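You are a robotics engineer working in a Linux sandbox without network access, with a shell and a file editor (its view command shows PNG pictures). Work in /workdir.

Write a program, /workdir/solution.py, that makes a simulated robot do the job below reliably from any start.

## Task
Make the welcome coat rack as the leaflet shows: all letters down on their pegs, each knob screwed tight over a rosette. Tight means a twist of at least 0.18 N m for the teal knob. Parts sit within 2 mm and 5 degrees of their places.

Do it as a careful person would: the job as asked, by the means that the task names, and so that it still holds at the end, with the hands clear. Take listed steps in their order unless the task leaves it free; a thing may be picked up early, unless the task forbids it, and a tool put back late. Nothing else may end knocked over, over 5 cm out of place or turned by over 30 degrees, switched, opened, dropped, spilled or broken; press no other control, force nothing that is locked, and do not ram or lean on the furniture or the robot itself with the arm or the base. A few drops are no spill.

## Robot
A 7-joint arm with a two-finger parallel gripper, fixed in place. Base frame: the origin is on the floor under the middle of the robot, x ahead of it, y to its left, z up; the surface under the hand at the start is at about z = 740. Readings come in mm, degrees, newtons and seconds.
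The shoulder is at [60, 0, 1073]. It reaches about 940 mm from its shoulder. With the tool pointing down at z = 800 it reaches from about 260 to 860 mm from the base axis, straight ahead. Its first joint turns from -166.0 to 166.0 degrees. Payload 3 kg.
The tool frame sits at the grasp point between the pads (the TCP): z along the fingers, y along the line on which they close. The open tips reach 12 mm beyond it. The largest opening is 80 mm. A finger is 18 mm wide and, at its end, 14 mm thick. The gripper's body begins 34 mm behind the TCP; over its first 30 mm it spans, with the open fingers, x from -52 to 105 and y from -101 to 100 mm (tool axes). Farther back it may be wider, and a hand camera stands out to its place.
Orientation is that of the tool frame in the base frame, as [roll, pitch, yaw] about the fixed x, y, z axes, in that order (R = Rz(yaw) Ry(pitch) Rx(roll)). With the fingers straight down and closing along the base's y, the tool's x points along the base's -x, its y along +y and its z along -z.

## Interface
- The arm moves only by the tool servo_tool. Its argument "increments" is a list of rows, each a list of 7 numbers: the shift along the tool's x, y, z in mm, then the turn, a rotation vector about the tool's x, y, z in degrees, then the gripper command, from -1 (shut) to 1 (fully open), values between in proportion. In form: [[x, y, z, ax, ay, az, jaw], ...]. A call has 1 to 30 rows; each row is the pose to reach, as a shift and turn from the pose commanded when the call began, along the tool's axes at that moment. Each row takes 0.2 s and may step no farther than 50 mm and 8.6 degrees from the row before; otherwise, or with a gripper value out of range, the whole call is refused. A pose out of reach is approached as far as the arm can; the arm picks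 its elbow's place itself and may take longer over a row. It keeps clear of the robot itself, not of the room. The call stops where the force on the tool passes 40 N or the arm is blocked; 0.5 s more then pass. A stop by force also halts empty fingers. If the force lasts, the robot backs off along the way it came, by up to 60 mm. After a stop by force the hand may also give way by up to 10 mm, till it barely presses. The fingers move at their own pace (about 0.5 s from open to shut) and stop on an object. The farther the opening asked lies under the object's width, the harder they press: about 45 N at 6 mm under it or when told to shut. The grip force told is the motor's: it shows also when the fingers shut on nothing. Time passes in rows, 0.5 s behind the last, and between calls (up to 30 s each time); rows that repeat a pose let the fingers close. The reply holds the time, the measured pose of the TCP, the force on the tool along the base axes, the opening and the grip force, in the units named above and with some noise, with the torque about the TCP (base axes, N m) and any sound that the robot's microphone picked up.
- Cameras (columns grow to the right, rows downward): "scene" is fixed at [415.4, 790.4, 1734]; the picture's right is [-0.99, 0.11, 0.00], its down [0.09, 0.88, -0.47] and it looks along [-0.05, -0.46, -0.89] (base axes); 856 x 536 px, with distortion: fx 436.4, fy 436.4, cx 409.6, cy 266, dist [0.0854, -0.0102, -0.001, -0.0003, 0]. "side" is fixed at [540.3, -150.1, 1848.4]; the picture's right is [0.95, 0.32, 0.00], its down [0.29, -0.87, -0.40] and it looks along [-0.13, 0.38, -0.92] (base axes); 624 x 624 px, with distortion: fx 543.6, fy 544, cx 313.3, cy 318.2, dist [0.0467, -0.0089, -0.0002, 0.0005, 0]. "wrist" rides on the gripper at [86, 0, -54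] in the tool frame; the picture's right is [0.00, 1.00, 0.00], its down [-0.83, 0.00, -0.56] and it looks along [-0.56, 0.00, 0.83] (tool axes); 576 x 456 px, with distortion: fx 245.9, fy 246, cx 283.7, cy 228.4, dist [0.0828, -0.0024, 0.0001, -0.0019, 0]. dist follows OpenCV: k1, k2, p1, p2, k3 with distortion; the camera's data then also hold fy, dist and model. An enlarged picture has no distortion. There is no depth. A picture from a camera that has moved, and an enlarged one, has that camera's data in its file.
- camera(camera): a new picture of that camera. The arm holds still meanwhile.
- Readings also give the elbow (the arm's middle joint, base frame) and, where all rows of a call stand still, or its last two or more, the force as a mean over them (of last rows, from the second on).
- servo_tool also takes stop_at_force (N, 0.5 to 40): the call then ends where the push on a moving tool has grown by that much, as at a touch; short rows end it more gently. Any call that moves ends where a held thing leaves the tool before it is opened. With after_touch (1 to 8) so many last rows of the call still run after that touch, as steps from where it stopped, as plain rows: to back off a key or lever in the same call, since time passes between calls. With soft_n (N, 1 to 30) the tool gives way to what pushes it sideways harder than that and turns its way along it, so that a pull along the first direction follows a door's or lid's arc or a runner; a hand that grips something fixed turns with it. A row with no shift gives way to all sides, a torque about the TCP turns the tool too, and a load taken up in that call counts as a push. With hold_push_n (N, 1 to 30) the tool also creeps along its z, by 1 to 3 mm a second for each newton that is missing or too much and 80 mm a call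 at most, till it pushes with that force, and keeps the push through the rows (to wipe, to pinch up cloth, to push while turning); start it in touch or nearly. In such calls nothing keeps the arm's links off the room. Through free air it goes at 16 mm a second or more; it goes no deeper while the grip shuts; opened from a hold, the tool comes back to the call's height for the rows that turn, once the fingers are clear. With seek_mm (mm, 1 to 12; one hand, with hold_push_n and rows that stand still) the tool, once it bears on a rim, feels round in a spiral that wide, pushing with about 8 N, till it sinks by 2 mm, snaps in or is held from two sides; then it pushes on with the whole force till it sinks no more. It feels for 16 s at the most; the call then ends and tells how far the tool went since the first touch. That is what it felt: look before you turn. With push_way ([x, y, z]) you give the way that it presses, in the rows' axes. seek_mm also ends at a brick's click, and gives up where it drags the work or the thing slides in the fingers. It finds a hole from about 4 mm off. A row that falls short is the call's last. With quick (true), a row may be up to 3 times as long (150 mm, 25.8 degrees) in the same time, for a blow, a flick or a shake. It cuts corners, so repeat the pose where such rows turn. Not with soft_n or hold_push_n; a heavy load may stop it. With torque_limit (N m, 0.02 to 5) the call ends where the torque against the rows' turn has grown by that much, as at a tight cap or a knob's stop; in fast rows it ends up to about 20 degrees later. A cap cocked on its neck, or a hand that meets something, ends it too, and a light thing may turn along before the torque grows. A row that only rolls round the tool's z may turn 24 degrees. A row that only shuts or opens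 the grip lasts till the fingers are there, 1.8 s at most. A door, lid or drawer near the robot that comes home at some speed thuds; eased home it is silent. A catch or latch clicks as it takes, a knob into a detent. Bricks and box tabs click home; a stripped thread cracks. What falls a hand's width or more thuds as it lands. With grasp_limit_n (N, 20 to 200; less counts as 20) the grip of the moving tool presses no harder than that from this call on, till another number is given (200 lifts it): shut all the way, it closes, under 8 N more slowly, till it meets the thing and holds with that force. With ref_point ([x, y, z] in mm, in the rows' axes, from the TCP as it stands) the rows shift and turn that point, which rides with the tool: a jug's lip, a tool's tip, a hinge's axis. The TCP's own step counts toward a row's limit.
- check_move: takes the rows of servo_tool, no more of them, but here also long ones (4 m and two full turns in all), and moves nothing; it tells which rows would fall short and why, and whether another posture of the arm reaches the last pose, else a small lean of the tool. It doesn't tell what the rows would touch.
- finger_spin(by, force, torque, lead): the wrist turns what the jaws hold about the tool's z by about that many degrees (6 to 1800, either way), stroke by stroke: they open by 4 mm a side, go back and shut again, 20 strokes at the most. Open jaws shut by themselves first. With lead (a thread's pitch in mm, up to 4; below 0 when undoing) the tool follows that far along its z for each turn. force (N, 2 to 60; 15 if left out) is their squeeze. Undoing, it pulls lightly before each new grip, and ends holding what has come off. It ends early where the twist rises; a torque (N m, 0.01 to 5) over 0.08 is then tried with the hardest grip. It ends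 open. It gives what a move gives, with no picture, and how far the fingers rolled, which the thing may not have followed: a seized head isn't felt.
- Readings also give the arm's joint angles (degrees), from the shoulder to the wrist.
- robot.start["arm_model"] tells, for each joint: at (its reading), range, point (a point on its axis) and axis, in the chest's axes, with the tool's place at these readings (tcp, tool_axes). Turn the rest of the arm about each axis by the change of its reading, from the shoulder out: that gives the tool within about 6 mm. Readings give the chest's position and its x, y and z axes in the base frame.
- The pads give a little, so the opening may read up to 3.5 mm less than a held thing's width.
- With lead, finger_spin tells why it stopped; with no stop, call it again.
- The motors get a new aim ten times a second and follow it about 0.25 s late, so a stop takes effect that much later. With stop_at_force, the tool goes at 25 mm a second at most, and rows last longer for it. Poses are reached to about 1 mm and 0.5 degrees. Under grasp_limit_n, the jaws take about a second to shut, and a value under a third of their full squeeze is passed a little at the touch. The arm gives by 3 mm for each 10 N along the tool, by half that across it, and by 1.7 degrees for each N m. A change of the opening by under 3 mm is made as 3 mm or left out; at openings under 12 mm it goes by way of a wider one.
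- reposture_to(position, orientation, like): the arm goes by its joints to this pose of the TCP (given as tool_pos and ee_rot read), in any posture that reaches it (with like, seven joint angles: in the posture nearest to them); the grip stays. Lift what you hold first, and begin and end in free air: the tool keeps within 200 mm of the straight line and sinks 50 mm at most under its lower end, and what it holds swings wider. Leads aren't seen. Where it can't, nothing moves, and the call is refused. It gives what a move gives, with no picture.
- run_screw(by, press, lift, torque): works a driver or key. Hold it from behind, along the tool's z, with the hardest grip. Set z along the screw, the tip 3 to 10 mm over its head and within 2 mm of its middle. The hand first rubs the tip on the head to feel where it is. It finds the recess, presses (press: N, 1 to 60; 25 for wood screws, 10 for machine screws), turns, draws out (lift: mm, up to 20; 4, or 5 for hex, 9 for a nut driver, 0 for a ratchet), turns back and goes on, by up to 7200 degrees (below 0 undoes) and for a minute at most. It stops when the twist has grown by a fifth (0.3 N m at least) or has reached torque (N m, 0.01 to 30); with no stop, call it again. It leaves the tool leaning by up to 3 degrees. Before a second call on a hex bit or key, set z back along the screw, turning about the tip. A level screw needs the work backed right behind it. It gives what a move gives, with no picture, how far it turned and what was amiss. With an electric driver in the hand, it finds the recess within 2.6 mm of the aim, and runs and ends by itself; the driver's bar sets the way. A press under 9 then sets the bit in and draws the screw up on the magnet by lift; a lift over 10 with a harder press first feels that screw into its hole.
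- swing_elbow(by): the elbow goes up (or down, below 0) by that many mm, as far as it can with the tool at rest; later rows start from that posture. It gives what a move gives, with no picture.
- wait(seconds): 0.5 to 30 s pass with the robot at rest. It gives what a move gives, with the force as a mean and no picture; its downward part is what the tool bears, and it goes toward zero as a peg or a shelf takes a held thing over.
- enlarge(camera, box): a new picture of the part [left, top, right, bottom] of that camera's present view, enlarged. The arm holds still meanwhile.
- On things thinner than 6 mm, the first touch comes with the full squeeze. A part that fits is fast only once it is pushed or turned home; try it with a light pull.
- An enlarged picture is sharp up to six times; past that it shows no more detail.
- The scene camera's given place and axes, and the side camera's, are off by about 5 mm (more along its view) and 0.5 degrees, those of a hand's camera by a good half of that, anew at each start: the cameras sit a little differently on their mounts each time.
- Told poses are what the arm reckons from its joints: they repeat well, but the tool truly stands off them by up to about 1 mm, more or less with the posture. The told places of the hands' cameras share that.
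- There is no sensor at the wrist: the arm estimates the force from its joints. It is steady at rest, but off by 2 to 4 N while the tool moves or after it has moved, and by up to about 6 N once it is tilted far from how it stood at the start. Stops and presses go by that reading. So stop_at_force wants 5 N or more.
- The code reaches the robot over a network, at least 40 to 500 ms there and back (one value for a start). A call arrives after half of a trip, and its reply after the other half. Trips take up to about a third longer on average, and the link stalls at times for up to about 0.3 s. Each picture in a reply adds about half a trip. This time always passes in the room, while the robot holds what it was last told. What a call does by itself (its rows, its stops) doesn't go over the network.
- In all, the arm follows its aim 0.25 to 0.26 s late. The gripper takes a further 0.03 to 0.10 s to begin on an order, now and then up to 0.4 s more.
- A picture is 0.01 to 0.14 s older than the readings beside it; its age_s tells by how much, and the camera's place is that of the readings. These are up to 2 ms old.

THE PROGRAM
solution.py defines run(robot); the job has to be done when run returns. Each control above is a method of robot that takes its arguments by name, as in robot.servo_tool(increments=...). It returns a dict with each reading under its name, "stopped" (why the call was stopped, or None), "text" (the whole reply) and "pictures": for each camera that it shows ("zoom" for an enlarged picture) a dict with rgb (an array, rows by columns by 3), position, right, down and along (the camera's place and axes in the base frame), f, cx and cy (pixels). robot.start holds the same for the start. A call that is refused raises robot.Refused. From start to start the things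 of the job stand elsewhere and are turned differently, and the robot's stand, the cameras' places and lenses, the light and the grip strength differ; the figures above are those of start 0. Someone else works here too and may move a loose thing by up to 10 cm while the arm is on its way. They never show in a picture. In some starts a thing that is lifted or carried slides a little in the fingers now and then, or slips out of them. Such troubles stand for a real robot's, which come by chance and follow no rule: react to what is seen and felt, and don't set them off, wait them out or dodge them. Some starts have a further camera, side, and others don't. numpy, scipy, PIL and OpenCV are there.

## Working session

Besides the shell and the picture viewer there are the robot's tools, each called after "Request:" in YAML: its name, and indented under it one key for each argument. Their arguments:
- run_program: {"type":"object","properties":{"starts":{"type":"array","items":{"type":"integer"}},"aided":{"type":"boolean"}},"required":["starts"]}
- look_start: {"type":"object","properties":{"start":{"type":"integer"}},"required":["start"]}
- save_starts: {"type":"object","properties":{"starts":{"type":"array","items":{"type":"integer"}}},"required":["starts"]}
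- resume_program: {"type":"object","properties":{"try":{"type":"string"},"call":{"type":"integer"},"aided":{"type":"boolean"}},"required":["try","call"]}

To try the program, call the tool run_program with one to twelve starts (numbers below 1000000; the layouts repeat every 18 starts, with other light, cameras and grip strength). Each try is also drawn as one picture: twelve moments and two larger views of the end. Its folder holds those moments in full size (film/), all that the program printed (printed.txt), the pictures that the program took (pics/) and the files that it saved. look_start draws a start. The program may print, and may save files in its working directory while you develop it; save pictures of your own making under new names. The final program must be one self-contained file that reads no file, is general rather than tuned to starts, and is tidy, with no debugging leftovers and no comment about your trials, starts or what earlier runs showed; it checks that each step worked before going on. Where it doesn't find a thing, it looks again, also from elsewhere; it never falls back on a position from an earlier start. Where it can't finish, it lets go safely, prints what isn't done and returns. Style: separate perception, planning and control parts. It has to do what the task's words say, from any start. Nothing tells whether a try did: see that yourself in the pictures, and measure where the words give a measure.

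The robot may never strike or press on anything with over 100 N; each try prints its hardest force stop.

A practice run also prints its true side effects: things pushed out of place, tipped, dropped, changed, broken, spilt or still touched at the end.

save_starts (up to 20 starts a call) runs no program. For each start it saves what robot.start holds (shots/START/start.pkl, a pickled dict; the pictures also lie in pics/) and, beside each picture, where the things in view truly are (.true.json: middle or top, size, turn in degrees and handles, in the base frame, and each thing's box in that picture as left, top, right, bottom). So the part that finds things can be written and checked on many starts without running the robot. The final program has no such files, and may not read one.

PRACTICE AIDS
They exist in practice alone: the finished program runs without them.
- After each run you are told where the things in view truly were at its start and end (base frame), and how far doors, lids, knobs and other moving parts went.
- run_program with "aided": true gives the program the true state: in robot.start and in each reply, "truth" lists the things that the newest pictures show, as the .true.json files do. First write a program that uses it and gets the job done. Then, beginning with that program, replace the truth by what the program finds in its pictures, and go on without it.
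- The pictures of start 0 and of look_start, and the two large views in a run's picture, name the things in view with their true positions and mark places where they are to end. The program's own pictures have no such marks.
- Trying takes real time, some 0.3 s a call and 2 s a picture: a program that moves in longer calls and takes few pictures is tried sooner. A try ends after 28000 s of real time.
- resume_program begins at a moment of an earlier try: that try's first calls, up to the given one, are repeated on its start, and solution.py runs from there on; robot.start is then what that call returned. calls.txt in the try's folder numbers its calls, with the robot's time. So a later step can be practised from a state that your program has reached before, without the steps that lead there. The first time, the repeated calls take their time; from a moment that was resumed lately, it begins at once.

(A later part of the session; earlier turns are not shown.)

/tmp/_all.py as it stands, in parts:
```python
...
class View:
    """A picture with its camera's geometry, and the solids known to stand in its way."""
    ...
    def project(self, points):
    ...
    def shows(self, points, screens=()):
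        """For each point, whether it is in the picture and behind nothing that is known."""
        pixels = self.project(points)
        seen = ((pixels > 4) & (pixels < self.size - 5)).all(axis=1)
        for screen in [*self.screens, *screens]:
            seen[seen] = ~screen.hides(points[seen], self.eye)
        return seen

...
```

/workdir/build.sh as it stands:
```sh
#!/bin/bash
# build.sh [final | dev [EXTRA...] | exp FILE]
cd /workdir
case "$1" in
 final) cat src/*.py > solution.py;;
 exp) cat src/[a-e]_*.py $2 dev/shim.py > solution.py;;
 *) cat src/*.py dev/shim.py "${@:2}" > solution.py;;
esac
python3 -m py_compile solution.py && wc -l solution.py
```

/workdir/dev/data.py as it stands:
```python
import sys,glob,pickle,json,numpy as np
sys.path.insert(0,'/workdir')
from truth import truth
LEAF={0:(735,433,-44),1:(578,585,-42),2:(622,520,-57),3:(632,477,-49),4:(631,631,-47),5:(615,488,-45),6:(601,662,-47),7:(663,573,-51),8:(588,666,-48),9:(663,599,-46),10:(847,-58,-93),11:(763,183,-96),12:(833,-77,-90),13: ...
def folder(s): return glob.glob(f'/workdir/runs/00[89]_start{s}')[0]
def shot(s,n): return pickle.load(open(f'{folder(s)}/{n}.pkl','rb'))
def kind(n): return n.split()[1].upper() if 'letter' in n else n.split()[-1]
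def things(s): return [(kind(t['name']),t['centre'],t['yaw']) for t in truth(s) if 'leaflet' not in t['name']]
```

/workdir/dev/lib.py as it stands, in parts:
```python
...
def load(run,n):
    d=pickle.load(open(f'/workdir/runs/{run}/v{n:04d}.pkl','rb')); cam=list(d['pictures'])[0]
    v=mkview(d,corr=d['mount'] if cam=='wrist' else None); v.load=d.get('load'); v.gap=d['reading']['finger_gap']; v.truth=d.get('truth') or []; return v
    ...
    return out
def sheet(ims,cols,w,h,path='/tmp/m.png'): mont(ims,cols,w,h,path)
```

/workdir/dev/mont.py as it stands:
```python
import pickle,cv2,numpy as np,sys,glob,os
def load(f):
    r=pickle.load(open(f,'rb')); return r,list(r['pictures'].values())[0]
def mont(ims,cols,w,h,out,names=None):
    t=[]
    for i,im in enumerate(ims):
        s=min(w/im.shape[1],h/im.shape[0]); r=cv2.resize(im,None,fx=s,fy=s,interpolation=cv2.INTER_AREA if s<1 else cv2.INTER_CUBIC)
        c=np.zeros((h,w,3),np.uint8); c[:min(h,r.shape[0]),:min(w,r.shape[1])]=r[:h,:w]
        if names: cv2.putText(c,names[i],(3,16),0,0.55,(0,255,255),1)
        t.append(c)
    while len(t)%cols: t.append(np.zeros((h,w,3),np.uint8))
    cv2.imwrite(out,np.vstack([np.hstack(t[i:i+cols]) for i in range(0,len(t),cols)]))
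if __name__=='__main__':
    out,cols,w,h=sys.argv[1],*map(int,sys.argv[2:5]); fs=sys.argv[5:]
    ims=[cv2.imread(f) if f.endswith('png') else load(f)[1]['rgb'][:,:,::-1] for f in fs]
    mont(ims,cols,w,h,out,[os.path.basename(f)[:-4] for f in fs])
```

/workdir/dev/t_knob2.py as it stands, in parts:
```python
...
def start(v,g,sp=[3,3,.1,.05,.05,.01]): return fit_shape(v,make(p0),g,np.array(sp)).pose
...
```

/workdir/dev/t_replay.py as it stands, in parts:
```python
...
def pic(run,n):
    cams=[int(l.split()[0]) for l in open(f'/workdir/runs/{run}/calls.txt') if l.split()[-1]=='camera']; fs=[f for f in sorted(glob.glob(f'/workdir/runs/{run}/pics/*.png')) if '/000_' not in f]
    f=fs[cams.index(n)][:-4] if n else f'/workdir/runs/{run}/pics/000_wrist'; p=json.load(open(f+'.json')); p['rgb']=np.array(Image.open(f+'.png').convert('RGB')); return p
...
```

View /tmp/m124.png

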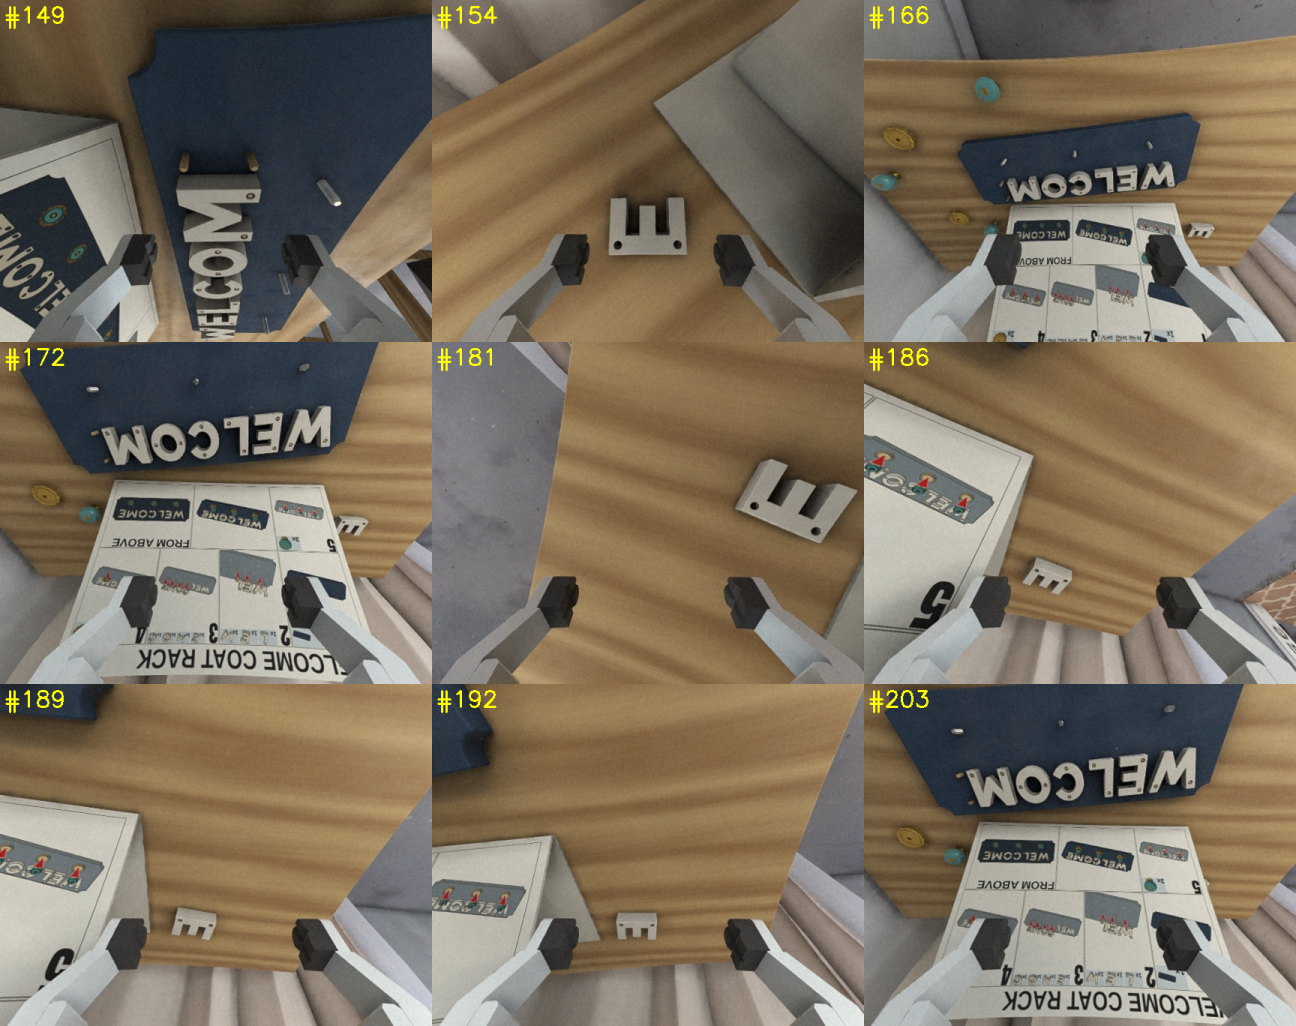

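View /tmp/m130.png

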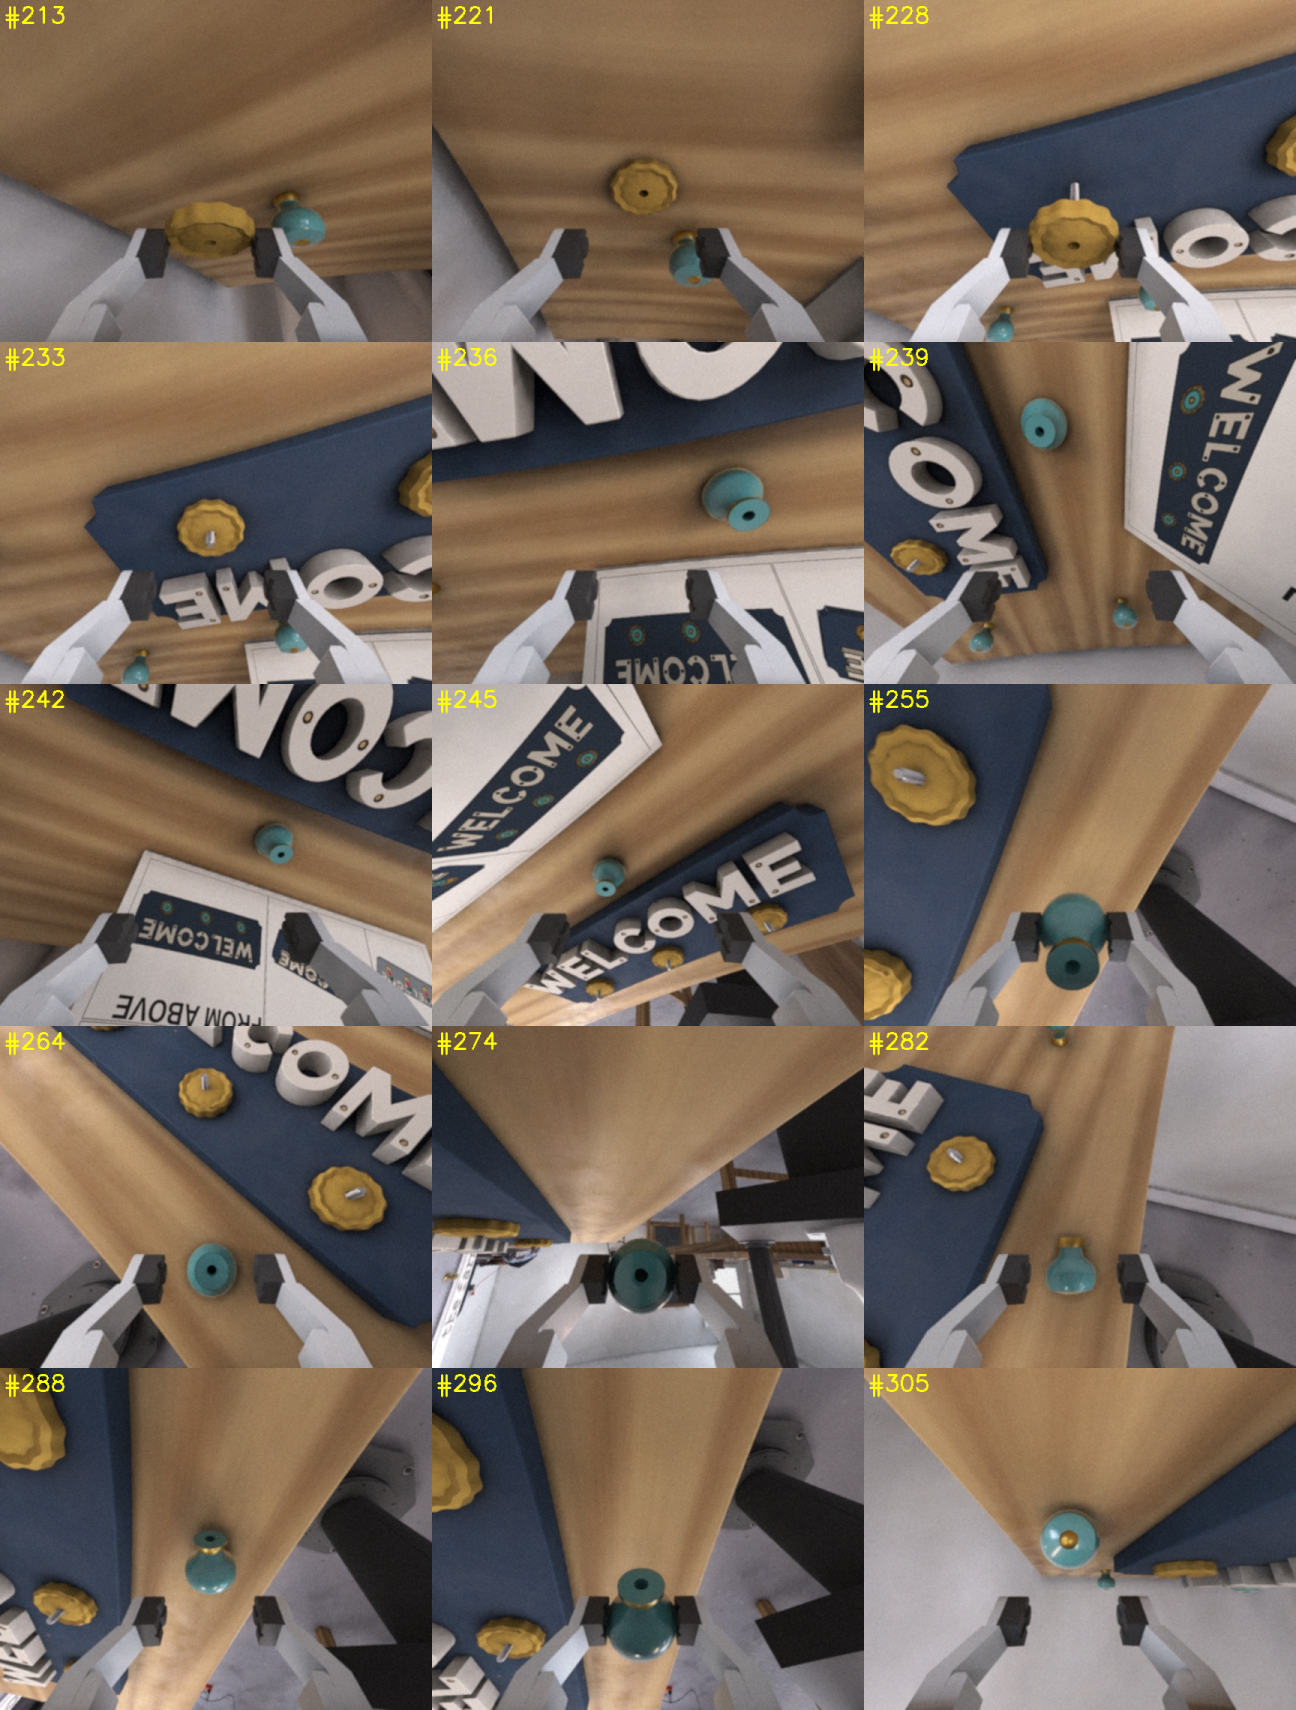

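```bash
cd /workdir/dev && cat > t_crop.py <<'EOF'
from lib import *
import json
from PIL import Image
run=sys.argv[1]; P=np.array(list(map(float,sys.argv[2:5]))); last=int(sys.argv[5])
cams=[int(l.split()[0]) for l in open(f'/workdir/runs/{run}/calls.txt') if l.split()[-1]=='camera']; fs=[f for f in sorted(glob.glob(f'/workdir/runs/{run}/pics/*.png')) if '/000_' not in f]
ims=[]
for n,f in zip(cams,fs):
    if n>last: break
    p=json.load(open(f[:-4]+'.json')); p['rgb']=np.array(Image.open(f).convert('RGB')); v=View(p)
    if not v.shows(P[None])[0]: continue
    c=v.project(P[None])[0]; r=int(max(20,45*p['f']/((P-v.eye)@v.pose[:3,2])))
    im=cv2.resize(cv2.getRectSubPix(p['rgb'][:,:,::-1].copy(),(2*r,2*r),tuple(c)),(160,160),interpolation=cv2.INTER_CUBIC); cv2.putText(im,f'{n}',(3,20),0,.7,(0,255,255),2); ims.append(im)
mont(ims,8,160,160,'/tmp/m.png')
EOF
python3 t_crop.py 033_start130 628 418 758 245
```

```text
(no output)
```

View /tmp/m.png

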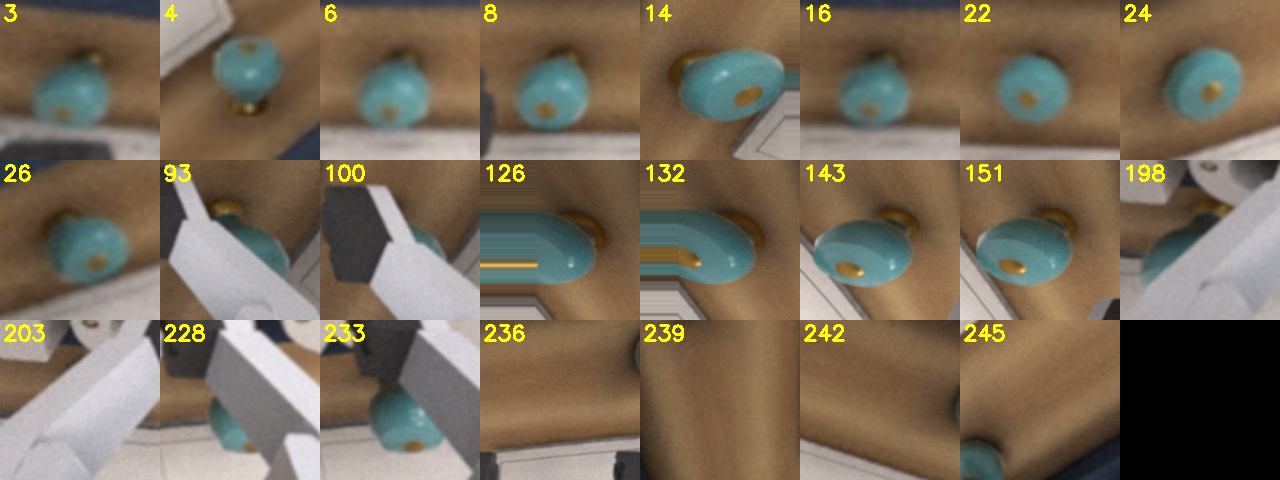

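```bash
cd /workdir && cat > solution.py <<'EOF'
def run(robot):
    print(robot.start["text"][:900])
    for row in ([0,0,-20,0,0,0,0.2],[0,0,0,0,0,0,0.2],[-20,0,0,0,0,0,0.2],[20,0,0,0,0,0,0.2],[0,0,20,0,0,0,0.2],[0,0,0,0,8,0,.2],[0,0,0,0,-8,0,.2]):
        print(row, robot.check_move(increments=[row])["text"][:400])
    print([(j["at"], j["range"]) for j in robot.start["arm_model"]["joints"]] if "arm_model" in robot.start else robot.start.keys())
EOF
```

```text
(no output)
```

Request:
resume_program:
  try: "033_start130"
  call: 307

```text
start 130: the program crashed; ended at 532 s after 7 calls; force stops 0; side effects: none; picture: runs/034_start130/film.png
truly, at the start (base frame, mm): blue plank middle [460.0, 389.0, 761.0], turned -45.0 degrees; wooden w letter middle [212.0, 436.0, 748.0], turned -30.0 degrees; wooden e letter middle [124.0, 646.0, 748.0], turned 159.0 degrees; wooden l letter middle [169.0, 518.0, 748.0], turned -153.0 degrees; wooden c letter middle [200.0, 608.0, 748.0], turned 162.0 degrees; wooden o letter middle [271.0, 780.0, 748.0], turned -49.0 degrees; wooden m letter middle [453.0, 576.0, 748.0], turned -137.0 degrees; wooden e letter middle [349.0, 670.0, 748.0], turned -35.0 degrees; gilt rosette middle [727.0, 63.0, 745.0], turned -119.0 degrees; gilt rosette middle [832.0, 215.0, 745.0], turned -33.0 degrees; gilt rosette middle [487.0, 161.0, 745.0], turned 168.0 degrees; teal knob middle [811.0, 294.0, 758.0], turned -12.0 degrees; teal knob middle [663.0, 100.0, 758.0], turned -105.0 degrees; teal knob middle [628.0, 418.0, 758.0], turned 104.0 degrees; coat rack leaflet middle [631.0, 630.0, 873.0], turned -47.0 degrees
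truly, at the end (base frame, mm): blue plank middle [460.0, 389.0, 761.0], turned -45.0 degrees; wooden w letter middle [366.0, 533.0, 770.0], turned -44.0 degrees; wooden e letter middle [615.0, 285.0, 770.0], turned -45.0 degrees; wooden l letter middle [446.0, 454.0, 770.0], turned -45.0 degrees; wooden c letter middle [484.0, 416.0, 770.0], turned -44.0 degrees; wooden o letter middle [525.0, 375.0, 770.0], turned -45.0 degrees; wooden m letter middle [572.0, 327.0, 770.0], turned -45.0 degrees; wooden e letter middle [412.0, 488.0, 770.0], turned -45.0 degrees; gilt rosette middle [329.0, 463.0, 767.0], turned -14.0 degrees; gilt rosette middle [534.0, 259.0, 767.0], turned -45.0 degrees; gilt rosette middle [432.0, 361.0, 767.0], turned -165.0 degrees; teal knob middle [811.0, 294.0, 758.0], turned -12.0 degrees; teal knob middle [663.0, 100.0, 758.0], turned -105.0 degrees; teal knob middle [427.0, 218.0, 756.0], turned 110.0 degrees
time: 531.6
tool_pos: [416.3, 226.9, 868.7]
ee_rot: [179.8, 38.7, 140.2]
ft_force: [0.1, 0.5, 1.7]
moment: [0.17, 0.47, 0.1]
finger_gap: 79.7
grip_force: 0.0
joint angles: [96.9, 41.2, -47.6, 121.7, 162.7, -33.3, -69.1]
elbow: [90.9, 255.8, 1273.9]
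out of reach, approached as far as the arm can: row 1 (row 1: joint 5, 6 at its end (1 is at the shoulder); short by 12.0 mm and 1.0 degrees)
joints allow a turn about the tool's z of: [180.0, -140.0]
chest position: [-0.0, 0.1, 1073.0]
chest axes: [[1.0, 0.0, 0.0], [0.0, 1.0, 0.0], [0.0, 0.0, 1.0]]
[0, 0, -20, 0, 0, 0, 0.2] would fall short: row 1 (row 1: joint 5, 6 at its end (1 is at the shoulder); short by 12.0 mm and 1.0 degrees; another posture of the arm reaches the last pose)
[0, 0, 0, 0, 0, 0, 0.2] every row is in reach
[-20, 0, 0, 0, 0, 0, 0.2] every row is in reach
[20, 0, 0, 0, 0, 0, 0.2] every row is in reach
[0, 0, 20, 0, 0, 0, 0.2] every row is in reach
[0, 0, 0, 0, 8, 0, 0.2] every row is in reach
[0, 0, 0, 0, -8, 0, 0.2] every row is in reach
Traceback (most recent call last):
  File "solution.py", line 5, in run
    print([(j["at"], j["range"]) for j in robot.start["arm_model"]["joints"]] if "arm_model" in robot.start else robot.start.keys())
                                          ~~~~~~~~~~~~~~~~~~~~~~~~^^^^^^^^^^
KeyError: 'joints'
```

```bash
cd /workdir && ./build.sh final >/dev/null; ls dev dev/exp; cat dev/exp/*flip* | head -80; cat dev/t_plan.py
```

```text
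dev:
ba_plank.pkl
ba_plank.py
base.py
calib.pkl
data.py
dig.py
drops.py
ed.py
exp
final_v1.py
final_v2.py
final_v3.py
furn.pkl
geo.py
lg.sh
lib.py
mont.py
mount.pkl
shim.py
slides.py
src_before_stray
swivel.py
t_chain.py
t_chain2.py
t_col.py
t_creep.py
t_crop.py
t_flip.py
t_hand.py
t_held0.py
t_held1.py
t_held2.py
t_held3.py
t_hook.py
t_ins.py
t_k.py
t_knob.py
t_knob2.py
t_map.py
t_miss.py
t_o.py
t_off.py
t_off2.py
t_off3.py
t_one.py
t_parts.py
t_pics.py
t_plan.py
t_plank.py
t_plank2.py
t_refit.py
t_rep2.py
t_replay.py
t_ring.py
t_ring2.py
t_ring3.py
t_rk.py
t_route.py
t_spin.py
t_stray.py
t_survey.py
t_tip.py
t_track.py
t_when.py
t_why.py

dev/exp:
ctl.py
drag.py
drops.py
flips.py
hole.py
hole2.py
ins.py
knob.py
knob2.py
moved_plank.py
resume_knob.py
slips.py
survey.py

# ---- experiment: let parts fall from a pitched hand so that they land anyhow
import random as _random
_thread_on = Job.thread_on
def _thread_on2(self, seat, goal):
    arm, bench, spy = self.arm, self.bench, self.arm.robot
    rnd = _state.setdefault('rnd', _random.Random(int(abs(bench.plank[0, 3])) + 5)); done = _state.setdefault('dropped', [])
    if seat not in done:
        done.append(seat)
        obstacles, hand = bench.obstacles(), hand_cluster(80.0)
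        for _ in range(20000):
            p = apply(bench.table.frame, [*(bench.table.half * [rnd.uniform(-1, 1), rnd.uniform(-1, 1)]), rnd.uniform(55, 75)])
            pose = hand_pose(p, rnd.uniform(0, 360), rnd.choice((-1, 1)) * rnd.uniform(75, 95))
            if bench.table.margin(p) > 110 and obstacles.clearance(Cluster([SHAPES['knob'].solid]), make_pose(p * [1, 1, 0] + 740 * UP)) > 35 and awkwardness(obstacles, pose, 80.0, 6) < math.inf: break
        else:
            print('no drop pose'); return _thread_on(self, seat, goal)
        self.pilot.travel(shifted(pose, 50 * UP)); arm.move(pose, 12.0)
        tilt = angle_between((arm.pose @ arm.load.pose)[:3, 2], UP)
        arm.set_opening(self.grip.opening); arm.load = None; arm.move(shifted(pose, 50 * UP), 12.0)
        log('FORCED DROP', seat.kind, p, tilt)
        e = Setback('forced drop'); e.seen = 1; _state['drop'] = seat.kind; raise e
    return _thread_on(self, seat, goal)
Job.thread_on = _thread_on2
_recover = Job.recover
def _recover2(self, planner):
    _recover(self, planner)
    if _state.pop('drop', None): print(f'#{self.arm.robot.n} dropped', planner.seat.kind, [(round(p.tilt), round(p.middle[2])) for p in self.bench.strays()], self.scout.missing_kinds() or '')
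Job.recover = _recover2
def _assemble(self):
    self.prepare()
    for seat in self.bench.seats:
        if seat.kind in ('L', 'rosette', 'knob'):
            try: self.fill(seat)
            except Setback as e:
                print('GAVE UP', seat.kind, e); raise
Job.assemble = _assemble
Job.screw_tight = lambda self, seat: self.arm.spin(360, 0.26)
_seated = Scout.is_seated
Scout.is_seated = lambda self, seat, goal, view: seat.kind == 'knob' or _seated(self, seat, goal, view)
from lib import *
mo=pickle.load(open('mount.pkl','rb')); fu=pickle.load(open('furn.pkl','rb'))
def bench_of(s):
    m,pl=mo[s]; tf,half,leaf=fu[s]
    return Bench(pl,table=Table(tf,half),leaflet=leaf,loose=[Part(k,level_pose(c[0],c[1],740,y)) for k,c,y in things(s) if k!='plank'])
def simulate(b,routes=False):
    roll=180; line=[]; st=to_stance(hand_pose(apply(b.plank,[0,-100,200]),heading(b.plank[:3,0])-90)); worst=99
    for seat in b.seats:
        P=Planner(b,seat)
        for k in range(5):
            t=P.plan(st[3])
            if t is None: line.append(f'!!{seat.kind}'); seat.filled=True; break
            pk=to_stance(t.pick_pose); en=to_stance(t.goal@t.grip.pose)
            if routes:
                for a,g,load in ((st,shifted(t.pick_pose,LOOK_HEIGHT*UP),None),(pk+[0,0,42,0,0,0],shifted(t.goal@t.grip.pose,(42 if not t.seat else 30 if t.part.kind!='rosette' else 40)*UP),Part(t.part.kind,invert(t.grip.pose)))):
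                    if load and t.grip.hooks: continue
                    if load: b.loose.remove(t.part)
                    r=plan_route(b,a,g,t.grip.opening,load); hand=Cluster(hand_solids(t.grip.opening)+HAND_FITTINGS+([load.solid] if load else [])); ob=b.obstacles()
                    c=min(clearance(ob,hand,p) for u,v in zip([a]+r,r) for p in glide(u,v,10)); worst=min(worst,c)
                    if c<4: line.append(f'[route {c:.0f} n{len(r)}]')
                    if load: b.loose.append(t.part)
            st=en+[0,0,42,0,0,0]
            if t.seat: 
                b.loose.remove(t.part); seat.filled=True; line.append(f'{seat.kind[0]}{t.cost:.0f}'); break
            line.append(f'<{t.part.kind[0]}{"HOOK"*t.grip.hooks} p{-pk[5]:.0f} r{pk[3]:.0f}>{en[3]:.0f} R{np.linalg.norm(pk[:2]):.0f}>{np.linalg.norm(en[:2]):.0f} d{level_distance(t.part.pose,t.goal):.0f} c{t.cost:.0f}>'); t.part.pose=t.goal
    return line,worst
if __name__=='__main__':
  for s in map(int,sys.argv[1:]):
    t0=time.time(); line,w=simulate(bench_of(s),True); print(s,'%.0fs'%(time.time()-t0),' '.join(line),'worst %.0f'%w)
```

Request:
save_starts:
  starts: [124,130]

```text
shots/124: start.pkl, pics/000_scene.true.json, pics/000_wrist.true.json, pics/000_side.true.json
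shots/130: start.pkl, pics/000_scene.true.json, pics/000_wrist.true.json, pics/000_side.true.json
```

```bash
cd /workdir; wc -l src/*.py; cat build.sh; ls dev dev/exp runs | head -120
```

```text
  179 src/a_geometry.py
  288 src/b_shapes.py
  441 src/c_perception.py
  463 src/d_planning.py
  110 src/e_control.py
  427 src/f_job.py
 1908 total
#!/bin/bash
# build.sh [final | dev [EXTRA...] | exp FILE]
cd /workdir
case "$1" in
 final) cat src/*.py > solution.py;;
 exp) cat src/[a-e]_*.py $2 dev/shim.py > solution.py;;
 *) cat src/*.py dev/shim.py "${@:2}" > solution.py;;
esac
python3 -m py_compile solution.py && wc -l solution.py
dev:
ba_plank.pkl
ba_plank.py
base.py
calib.pkl
data.py
dig.py
drops.py
ed.py
exp
final_v1.py
final_v2.py
final_v3.py
furn.pkl
geo.py
lg.sh
lib.py
mont.py
mount.pkl
shim.py
slides.py
src_before_stray
swivel.py
t_chain.py
t_chain2.py
t_col.py
t_creep.py
t_crop.py
t_flip.py
t_hand.py
t_held0.py
t_held1.py
t_held2.py
t_held3.py
t_hook.py
t_ins.py
t_k.py
t_knob.py
t_knob2.py
t_map.py
t_miss.py
t_o.py
t_off.py
t_off2.py
t_off3.py
t_one.py
t_parts.py
t_pics.py
t_plan.py
t_plank.py
t_plank2.py
t_refit.py
t_rep2.py
t_replay.py
t_ring.py
t_ring2.py
t_ring3.py
t_rk.py
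t_route.py
t_spin.py
t_stray.py
t_survey.py
t_tip.py
t_track.py
t_when.py
t_why.py

dev/exp:
ctl.py
drag.py
drops.py
flips.py
hole.py
hole2.py
ins.py
knob.py
knob2.py
moved_plank.py
resume_knob.py
slips.py
survey.py

runs:
002_start6
003_start11
004_start17
005_start11
006_start11
007_start11
008_start0
008_start1
008_start10
008_start15
008_start17
008_start5
009_start11
009_start12
009_start13
009_start14
009_start16
009_start2
009_start3
009_start4
009_start6
009_start7
009_start8
009_start9
010_start11
011_start0
011_start14
012_start10
012_start11
012_start12
012_start13
012_start2
012_start3
012_start4
012_start5
012_start6
012_start7
```

```bash
cd /workdir; cat src/a_geometry.py src/b_shapes.py
```

```text
"""Assembles the WELCOME coat rack: letters on their pegs, then rosettes, then knobs.

The file has five parts: geometry, shapes, perception, planning and control, and ends with the job
itself. Lengths are in mm, angles in degrees, and poses are 4 x 4 matrices in the base frame.
"""
import collections
import contextlib
import functools
import itertools
import math
from dataclasses import dataclass, field

import cv2
import numpy as np
from scipy.ndimage import gaussian_filter1d, map_coordinates
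from scipy.optimize import least_squares
from scipy.spatial import ConvexHull
from scipy.spatial.transform import Rotation


# ======================================================================================
# Geometry
# ======================================================================================

UP = np.array([0.0, 0.0, 1.0])


def turn(rotvec):
    return Rotation.from_rotvec(np.asarray(rotvec, float), degrees=True).as_matrix()


def turn_vector(rotation):
    return Rotation.from_matrix(rotation).as_rotvec(degrees=True)


def make_pose(position, rotation=None):
    pose = np.eye(4)
    pose[:3, 3] = position
    if rotation is not None:
        pose[:3, :3] = rotation
    return pose


def level_pose(x, y, z, yaw=0.0):
    return make_pose([x, y, z], turn([0, 0, yaw]))


def shifted(pose, shift):
    """The pose moved along the base axes."""
    return make_pose(pose[:3, 3] + shift, pose[:3, :3])


def nudged(pose, step):
    """The pose shifted along (step[:3]) and turned about (step[3:]) its own axes."""
    return pose @ make_pose(step[:3], turn(step[3:]))


def step_between(start, end):
    """The step by which nudged() takes start to end."""
    change = invert(start) @ end
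    return np.r_[change[:3, 3], turn_vector(change[:3, :3])]


def invert(pose):
    return make_pose(-pose[:3, :3].T @ pose[:3, 3], pose[:3, :3].T)


def apply(pose, points):
    return np.asarray(points, float) @ pose[:3, :3].T + pose[:3, 3]


def unit(vectors):
    return vectors / np.maximum(np.linalg.norm(vectors, axis=-1, keepdims=True), 1e-9)


def heading(vector):
    return math.degrees(math.atan2(vector[1], vector[0]))


def yaw_of(rotation):
    """The turn about the upright that is left of a rotation once its tilt is taken out."""
    return heading([rotation[0, 0] + rotation[1, 1], rotation[1, 0] - rotation[0, 1]])


def angle_between(a, b):
    return math.degrees(math.acos(np.clip(unit(a) @ unit(b), -1, 1)))


def level_distance(a, b):
    return float(np.linalg.norm(a[:2, 3] - b[:2, 3]))


def at_height(points, z):
    return np.c_[points, np.full(len(points), float(z))]


def arc(rx, ry, start=0.0, end=360.0, count=48, centre=(0.0, 0.0)):
    angles = np.radians(np.linspace(start, end, count, endpoint=abs(end - start) < 360))
    return np.c_[rx * np.cos(angles), ry * np.sin(angles)] + centre


def box_corners(xs, ys, zs):
    return np.array(list(itertools.product(xs, ys, zs)), float)


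def along_loop(corners, spacing):
    """Evenly spaced places on a closed polygon, each as (side number, share of that side)."""
    lengths = np.linalg.norm(np.roll(corners, -1, axis=0) - corners, axis=1)
    ends = np.r_[0, np.cumsum(lengths)]
    places = np.arange(spacing / 2, ends[-1], spacing)
    side = np.searchsorted(ends, places, side="right") - 1
    return side, ((places - ends[side]) / lengths[side])[:, None]


def loop_points(corners, spacing):
    """Evenly spaced points of a closed polygon, with its direction at each."""
    side, share = along_loop(corners, spacing)
    steps = (np.roll(corners, -1, axis=0) - corners)[side]
    return corners[side] + share * steps, unit(steps)


def revolved(profile, count, centre=(0.0, 0.0)):
    """Points of the surface that a list of (radius, height) sweeps about an upright axis."""
    return np.vstack([at_height(arc(r, r, count=count, centre=centre), z) for r, z in profile])


@dataclass
class Solid:
    """A convex body: its corners, the planes that bound it, and a margin all round."""
    corners: np.ndarray
    planes: np.ndarray
    margin: float = 0.0

    @classmethod
    def around(cls, points):
        hull = ConvexHull(points)
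        return cls(hull.points[hull.vertices], np.unique(hull.equations.round(4), axis=0))

    def at(self, pose):
        return Solid(apply(pose, self.corners), self.planes @ invert(pose), self.margin)

    def grown(self, margin):
        return Solid(self.corners, self.planes, self.margin + margin)

    def heights(self, points):
        return points @ self.planes[:, :3].T + self.planes[:, 3] - self.margin

    def distance(self, points):
        """A lower bound of each point's distance from the body; negative inside it."""
        return self.heights(points).max(axis=-1)

    def hides(self, points, eye):
        """For each point, whether the body lies between it and the eye."""
        near, far = self.heights(points), self.heights(eye)
        with np.errstate(divide="ignore", invalid="ignore"):
            crossing = near / (near - far)
        enter = np.where(near > 0, np.where(far > 0, np.inf, crossing), 0).max(axis=1)
        leave = np.where((near <= 0) & (far > 0), crossing, 1).min(axis=1)
        return enter < leave


class Cluster:
    """Several solids, stacked so that distances to them are quick to find."""

    def __init__(self, solids):
        self.corners = np.vstack([solid.corners for solid in solids])
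        self.planes = np.vstack([solid.planes for solid in solids])
        self.margins = np.array([solid.margin for solid in solids])
        self.first_corners = np.cumsum([0] + [len(solid.corners) for solid in solids[:-1]])
        self.first_planes = np.cumsum([0] + [len(solid.planes) for solid in solids[:-1]])

    def separations(self, other, pose):
        heights = apply(pose, other.corners) @ self.planes[:, :3].T + self.planes[:, 3]
        return np.maximum.reduceat(np.minimum.reduceat(heights, other.first_corners), self.first_planes, 1)

    def clearance(self, other, pose):
        """A lower bound of the distance to another cluster that stands at this pose."""
        gaps = np.maximum(self.separations(other, pose), other.separations(self, invert(pose)).T)
        return float((gaps - self.margins - other.margins[:, None]).min())


# ======================================================================================
# Shapes: what the kit, the leaflet and the hand look like
# ======================================================================================

class Slab:
    """Flat-topped material inside closed outlines, which have the material on their left."""

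    def __init__(self, outlines, top, rounding, bottom=0.0, spacing=2.0, slack=0.25, crease=False):
        samples = [loop_points(outline, spacing) for outline in outlines]
        self.points, self.along = (np.vstack(column) for column in zip(*samples))
        self.out = self.along[:, ::-1] * [1, -1]
        self.top, self.bottom, self.rounding = top, bottom, rounding
        self.slack, self.crease = slack, crease
        self.origin = self.points.min(axis=0) - 3
        self.cells = np.zeros(self.cell(self.points.max(axis=0) + 3)[::-1], np.uint8)
        cv2.fillPoly(self.cells, [self.cell(outline) for outline in outlines], 1)

    def cell(self, points):
        return np.round(2 * (points - self.origin)).astype(np.int32)

    def covers(self, points):
        cells = np.clip(self.cell(points), 0, np.array(self.cells.shape[::-1]) - 1)
        return self.cells[cells[..., 1], cells[..., 0]] > 0

    def mirrored(self, points):
        return points * [1, 1, -1] + (self.bottom + self.top) * UP

    def edges(self, eye):
        """Points and directions of the edges that an eye at this place sees."""
        if 2 * eye[2] < self.bottom + self.top:
            points, along = self.edges(self.mirrored(eye))
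            return self.mirrored(points), along
        sight = eye - at_height(self.points, self.top)
        lean = np.arctan2(-(sight[:, :2] * self.out).sum(axis=1), sight[:, 2])
        facing = lean < 0
        rim = np.where(facing, math.pi / 4, lean)
        upper = np.c_[self.points + self.out * self.rounding * (np.cos(rim)[:, None] - 1),
                      self.top + self.rounding * (np.sin(rim) - 1)]
        lower = at_height(self.points, self.bottom)
        rise = (eye - lower)[:, :2] * (self.top - self.bottom) / (eye[2] - self.bottom)
        shaded = self.covers(self.points + self.out + rise * np.linspace(0, 1.1, 6)[:, None, None])
        see_upper = ~facing | (self.crease & (lean < -0.3))
        see_lower = facing & ~shaded.any(axis=0)
        along = at_height(self.along, 0)
        return (np.vstack([upper[see_upper], lower[see_lower]]),
                np.vstack([along[see_upper], along[see_lower]]))


class Turned:
    """A convex solid of revolution, seen by its silhouette."""

    def __init__(self, profile, centre=(0.0, 0.0), spacing=2.0, slack=0.25):
        self.points = revolved(profile, 40, centre)
        self.spacing, self.slack = spacing, slack

    def edges(self, eye):
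        sight = self.points - eye
        middle = sight.mean(axis=0)
        axes = np.linalg.svd(middle[None])[2]
        flat = sight @ axes[1:].T * (middle @ middle / (sight @ middle))[:, None]
        hull = cv2.convexHull(flat.astype(np.float32), returnPoints=False).ravel()
        side, share = along_loop(flat[hull], self.spacing)
        first, second = self.points[hull[side]], self.points[np.roll(hull, -1)[side]]
        return first + share * (second - first), unit(second - first)


class Line:
    """A closed level line, such as the rim of a hole, that shows from above (side 1) or below (-1)."""

    def __init__(self, corners, side=1, spacing=1.5, slack=0.25):
        self.points, self.along = loop_points(corners, spacing)
        self.side, self.slack = side, slack

    def edges(self, eye):
        seen = self.side * (eye[2] - self.points[:, 2]) > 0
        return self.points[seen], self.along[seen]


@dataclass
class Shape:
    """A thing's edges, its convex hull and points spread through its bulk, in its own frame."""
    pieces: list
    corners: np.ndarray
    bulk: np.ndarray = None
    screens: list = field(default_factory=list)

    def __post_init__(self):
        self.solid = Solid.around(self.corners)
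        self.height = self.corners[:, 2].max()
        self.middle = make_pose(self.height / 2 * UP)

    def edges(self, eye):
        found = [piece.edges(eye) for piece in self.pieces]
        points, along = (np.vstack(column) for column in zip(*found))
        slack = np.concatenate([np.full(len(f[0]), p.slack) for f, p in zip(found, self.pieces)])
        seen = np.ones(len(points), bool)
        for screen in self.screens:
            seen &= ~screen.hides(points, eye)
        return points[seen], along[seen], slack[seen]


def mirrored(right_half):
    """A whole outline from its right half, which starts and ends on the axis of symmetry."""
    half = np.array(right_half, float)
    return np.vstack([half, half[-2:0:-1] * [-1, 1]])


def ring(radius, height, centre=(0.0, 0.0)):
    return Line(at_height(arc(radius, radius, centre=centre), height), 1 if height else -1)


LETTER_THICKNESS = 16.0
LETTER_OUTLINES = {
    "W": [mirrored([(0, -5.3), (10.0, -28), (21.2, -28), (35.8, 28), (22.1, 28), (13.8, -3.7),
                    (3.9, 18.7), (0, 18.7)])],
    "E": [np.array([(-20.6, -28), (19.5, -28), (19.5, -15.9), (-7.45, -15.9), (-7.45, -6.05),
                    (13.6, -6.05), (13.6, 6.05), (-7.45, 6.05), (-7.45, 15.9), (19.5, 15.9),
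                    (19.5, 28), (-20.6, 28)])],
    "L": [np.array([(-18.8, -28), (18.25, -28), (18.25, -15.8), (-5.65, -15.8), (-5.65, 28),
                    (-18.8, 28)])],
    "C": [np.vstack([arc(25.95, 28.0, 30.8, 329.2), arc(12.95, 14.9, 331, 29)])],
    "O": [arc(27.1, 28.05), arc(13.85, 14.85)[::-1]],
    "M": [mirrored([(0, -17.5), (3.2, -17.5), (16.8, 5.0), (16.8, -28), (30.05, -28), (30.05, 28),
                    (15.1, 28), (0, 2.85)])],
}
LETTER_HOLES = {
    "W": [(-26.27, 18.5), (26.27, 18.5)],
    "E": [(-14, -21.5), (-14, 21.5)],
    "L": [(-12.25, 21.5), (11.25, -22)],
    "C": [(0, -21.5), (0, 21.5)],
    "O": [(-20.5, 0), (20.5, 0)],
    "M": [(-23.5, -21.5), (23.5, -21.5)],
}


def letter_shape(kind):
    outlines, faces = LETTER_OUTLINES[kind], (0.0, LETTER_THICKNESS)
    slab = Slab(outlines, LETTER_THICKNESS, 0.8, crease=True)
    holes = [ring(3.08, z, centre) for centre in LETTER_HOLES[kind] for z in faces]
    hull = cv2.approxPolyDP(cv2.convexHull(outlines[0].astype(np.float32)), 0.5, True)[:, 0]
    inside = slab.points - 2 * slab.out
    return Shape([slab, *holes], np.vstack([at_height(hull, z) for z in faces]),
                 np.vstack([at_height(inside[::4], 14), at_height(inside[2::4], 2)]))


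def rosette_shape():
    circle = arc(1, 1, count=144)
    scallop = circle * (1 + 0.029 * np.cos(12 * np.arctan2(circle[:, 1:], circle[:, :1])))
    creases = [Line(at_height(radius * scallop, z), spacing=3.0) for radius, z in ((21.16, 10), (17.12, 8.45))]
    holes = [ring(3.34, z) for z in (0.0, 10.0)]
    return Shape([Slab([23.7 * scallop], 8.0, 0.0, bottom=0.85, crease=True), *creases, *holes],
                 revolved([(24.4, 0), (24.4, 10)], 12), revolved([(10, 5), (21, 2), (21, 7)], 16))


KNOB_FOOT = [(10.55, 0), (8.9, 6)]
KNOB_NECK = [(8.6, 2), (8, 9), (9, 14)]
KNOB_BULB = [(8.8, 12.5), (12.9, 15.9), (17.3, 20.5), (18.05, 27.7), (15, 34), (5.35, 36.5)]


def knob_shape():
    screens = [Solid.around(revolved(p, 12)).grown(-0.2) for p in (KNOB_NECK, KNOB_BULB)]
    rings = [ring(3.3, 0), ring(15, 34), ring(5.35, 36.5)]
    return Shape([Turned(KNOB_FOOT, spacing=1.0), Turned(KNOB_BULB, slack=0.5), *rings],
                 revolved([(11, 0), (18.7, 21), (18.7, 29), (13, 37)], 8),
                 revolved([(7, 12), (15, 21), (16, 27), (12, 33)], 12), screens)


SHAPES = {kind: letter_shape(kind) for kind in LETTER_OUTLINES}
SHAPES.update(rosette=rosette_shape(), knob=knob_shape())
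ROUND_KINDS = ("rosette", "knob")
ONE_SIDED_KINDS = ("L", "rosette", "knob")
TWIN_YAWS = {"O": (0, 180), "rosette": range(0, 360, 30), "knob": range(0, 360, 30)}


def nearest_twin(kind, pose, other):
    """Of the poses in which a part looks the same as in this one, the nearest to the other."""
    twins = [pose @ level_pose(0, 0, 0, yaw) for yaw in TWIN_YAWS.get(kind, (0,))]
    return max(twins, key=lambda twin: twin[:3, 0] @ other[:3, 0])


@dataclass(eq=False)
class Part:
    kind: str
    pose: np.ndarray

    @property
    def solid(self):
        return SHAPES[self.kind].solid.at(self.pose)

    @property
    def middle(self):
        return (self.pose @ SHAPES[self.kind].middle)[:3, 3]

    @property
    def tilt(self):
        return angle_between(self.pose[:3, 2], UP)


@dataclass(eq=False)
class Seat:
    """A place in the plank's frame (origin on its top face) and the kind of part that goes there."""
    kind: str
    place: tuple
    filled: bool = False


def leaflet_steps():
    """The seats, grouped and ordered as the steps of the leaflet."""
    word = [Seat(kind, (x, 35.0, 0.0)) for kind, x in
            zip("WELCOME", (-168.5, -103.0, -54.75, -0.5, 56.5, 123.5, 184.0))]
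    studs = [(x, -41.0) for x in (-145.0, 0.0, 145.0)]
    return [word[:3], word[3:],
            [Seat("rosette", (*stud, 0.0)) for stud in studs],
            [Seat("knob", (*stud, 10.0)) for stud in studs]]


PLANK_HALF = np.array([235.0, 82.5])
PLANK_THICKNESS = 22.0
PEG = [(2.55, 0), (2.55, 13.75), (1.6, 15.3)]
STUD = [(3.1, 0), (3.1, 18.7), (2.1, 20.5)]
THREAD_PITCH = 1.0
THREAD_LENGTH = 6.1
PINS = [(PEG, np.add(seat.place[:2], hole)) for step in leaflet_steps()[:2] for seat in step
        for hole in LETTER_HOLES[seat.kind]]
PINS += [(STUD, np.array(seat.place[:2])) for seat in leaflet_steps()[2]]


def plank_shape():
    notches = [arc(18, 18, start, start - 90, 6, PLANK_HALF * corner) for start, corner in
               ((270, (1, 1)), (360, (-1, 1)), (90, (-1, -1)), (180, (1, -1)))]
    body = Slab([np.vstack(notches) - [0, 0.3]], 0.0, 3.2, bottom=-PLANK_THICKNESS, spacing=6.0, slack=0.6)
    return Shape([body, *(Turned(profile, centre) for profile, centre in PINS)],
                 box_corners(*(PLANK_HALF[:, None] * [-1, 1]), (-PLANK_THICKNESS, 0)))


PLANK = plank_shape()
PIN_SOLIDS = [Solid.around(revolved(profile, 4, centre)) for profile, centre in PINS]


class Rack:
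    """The plank with the parts that sit on it. They have some play, so their edges count for less."""

    def __init__(self, seats):
        self.members = [(SHAPES[seat.kind], np.array(seat.place)) for seat in seats]
        self.solids = [shape.solid.at(make_pose(place)) for shape, place in self.members]

    def edges(self, eye):
        found = [(None, *PLANK.edges(eye))]
        for (shape, place), solid in zip(self.members, self.solids):
            points, along, slack = (column[::3] for column in shape.edges(eye - place))
            found.append((solid, points + place, along, slack + 0.5))
        kept = []
        for own, points, along, slack in found:
            seen = np.ones(len(points), bool)
            for solid in self.solids:
                if solid is not own:
                    seen &= ~solid.hides(points, eye)
            kept.append((points[seen], along[seen], slack[seen]))
        return tuple(np.concatenate(column) for column in zip(*kept))


LEAFLET_HALF_WIDTH = 210.0
LEAFLET = Solid.around([(x, y, z) for x in (-LEAFLET_HALF_WIDTH, LEAFLET_HALF_WIDTH)
                        for y, z in ((0, 0), (193, 0), (135, 265), (150, 265))])


FINGERTIP = 12.5
CAMERA_PLACE = (86.0, 0.0, -54.0)
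HAND_BODY = Solid.around(np.vstack([box_corners((-20, 20), (-93, 93), (-34,)),
                                    box_corners((-20, 20), (-101, 101), (-48, -110))]))
HAND_FITTINGS = [
    Solid.around(box_corners((-53, -20), (-17, 17), (-45, -82))),
    Solid.around([(x, y, z) for x, z in ((20, -70), (95, -49), (110, -69), (91, -83), (20, -110))
                  for y in (-14, 14)]),
    Solid.around(box_corners((-25, 25), (-90, 0), (-110, -150))),
    Solid.around(revolved([(48, -110), (52, -280)], 8))]
WRIST = Cluster([Solid.around(box_corners((-200, -33), (-130, 65), (-150, -280)))])


def hand_solids(opening):
    """The pads and shanks of both fingers and the gripper's body, in the tool frame."""
    half = opening / 2
    pad = box_corners((-9, 9), (half, half + 14), (-6, FINGERTIP))
    shank = np.vstack([box_corners((-9, 9), (half, half + 14), (-4,)),
                       box_corners((-11, 11), (half, half + 26), (-22, -36))])
    return [Solid.around(block * [1, side, 1]) for side in (-1, 1) for block in (pad, shank)] + [HAND_BODY]
```

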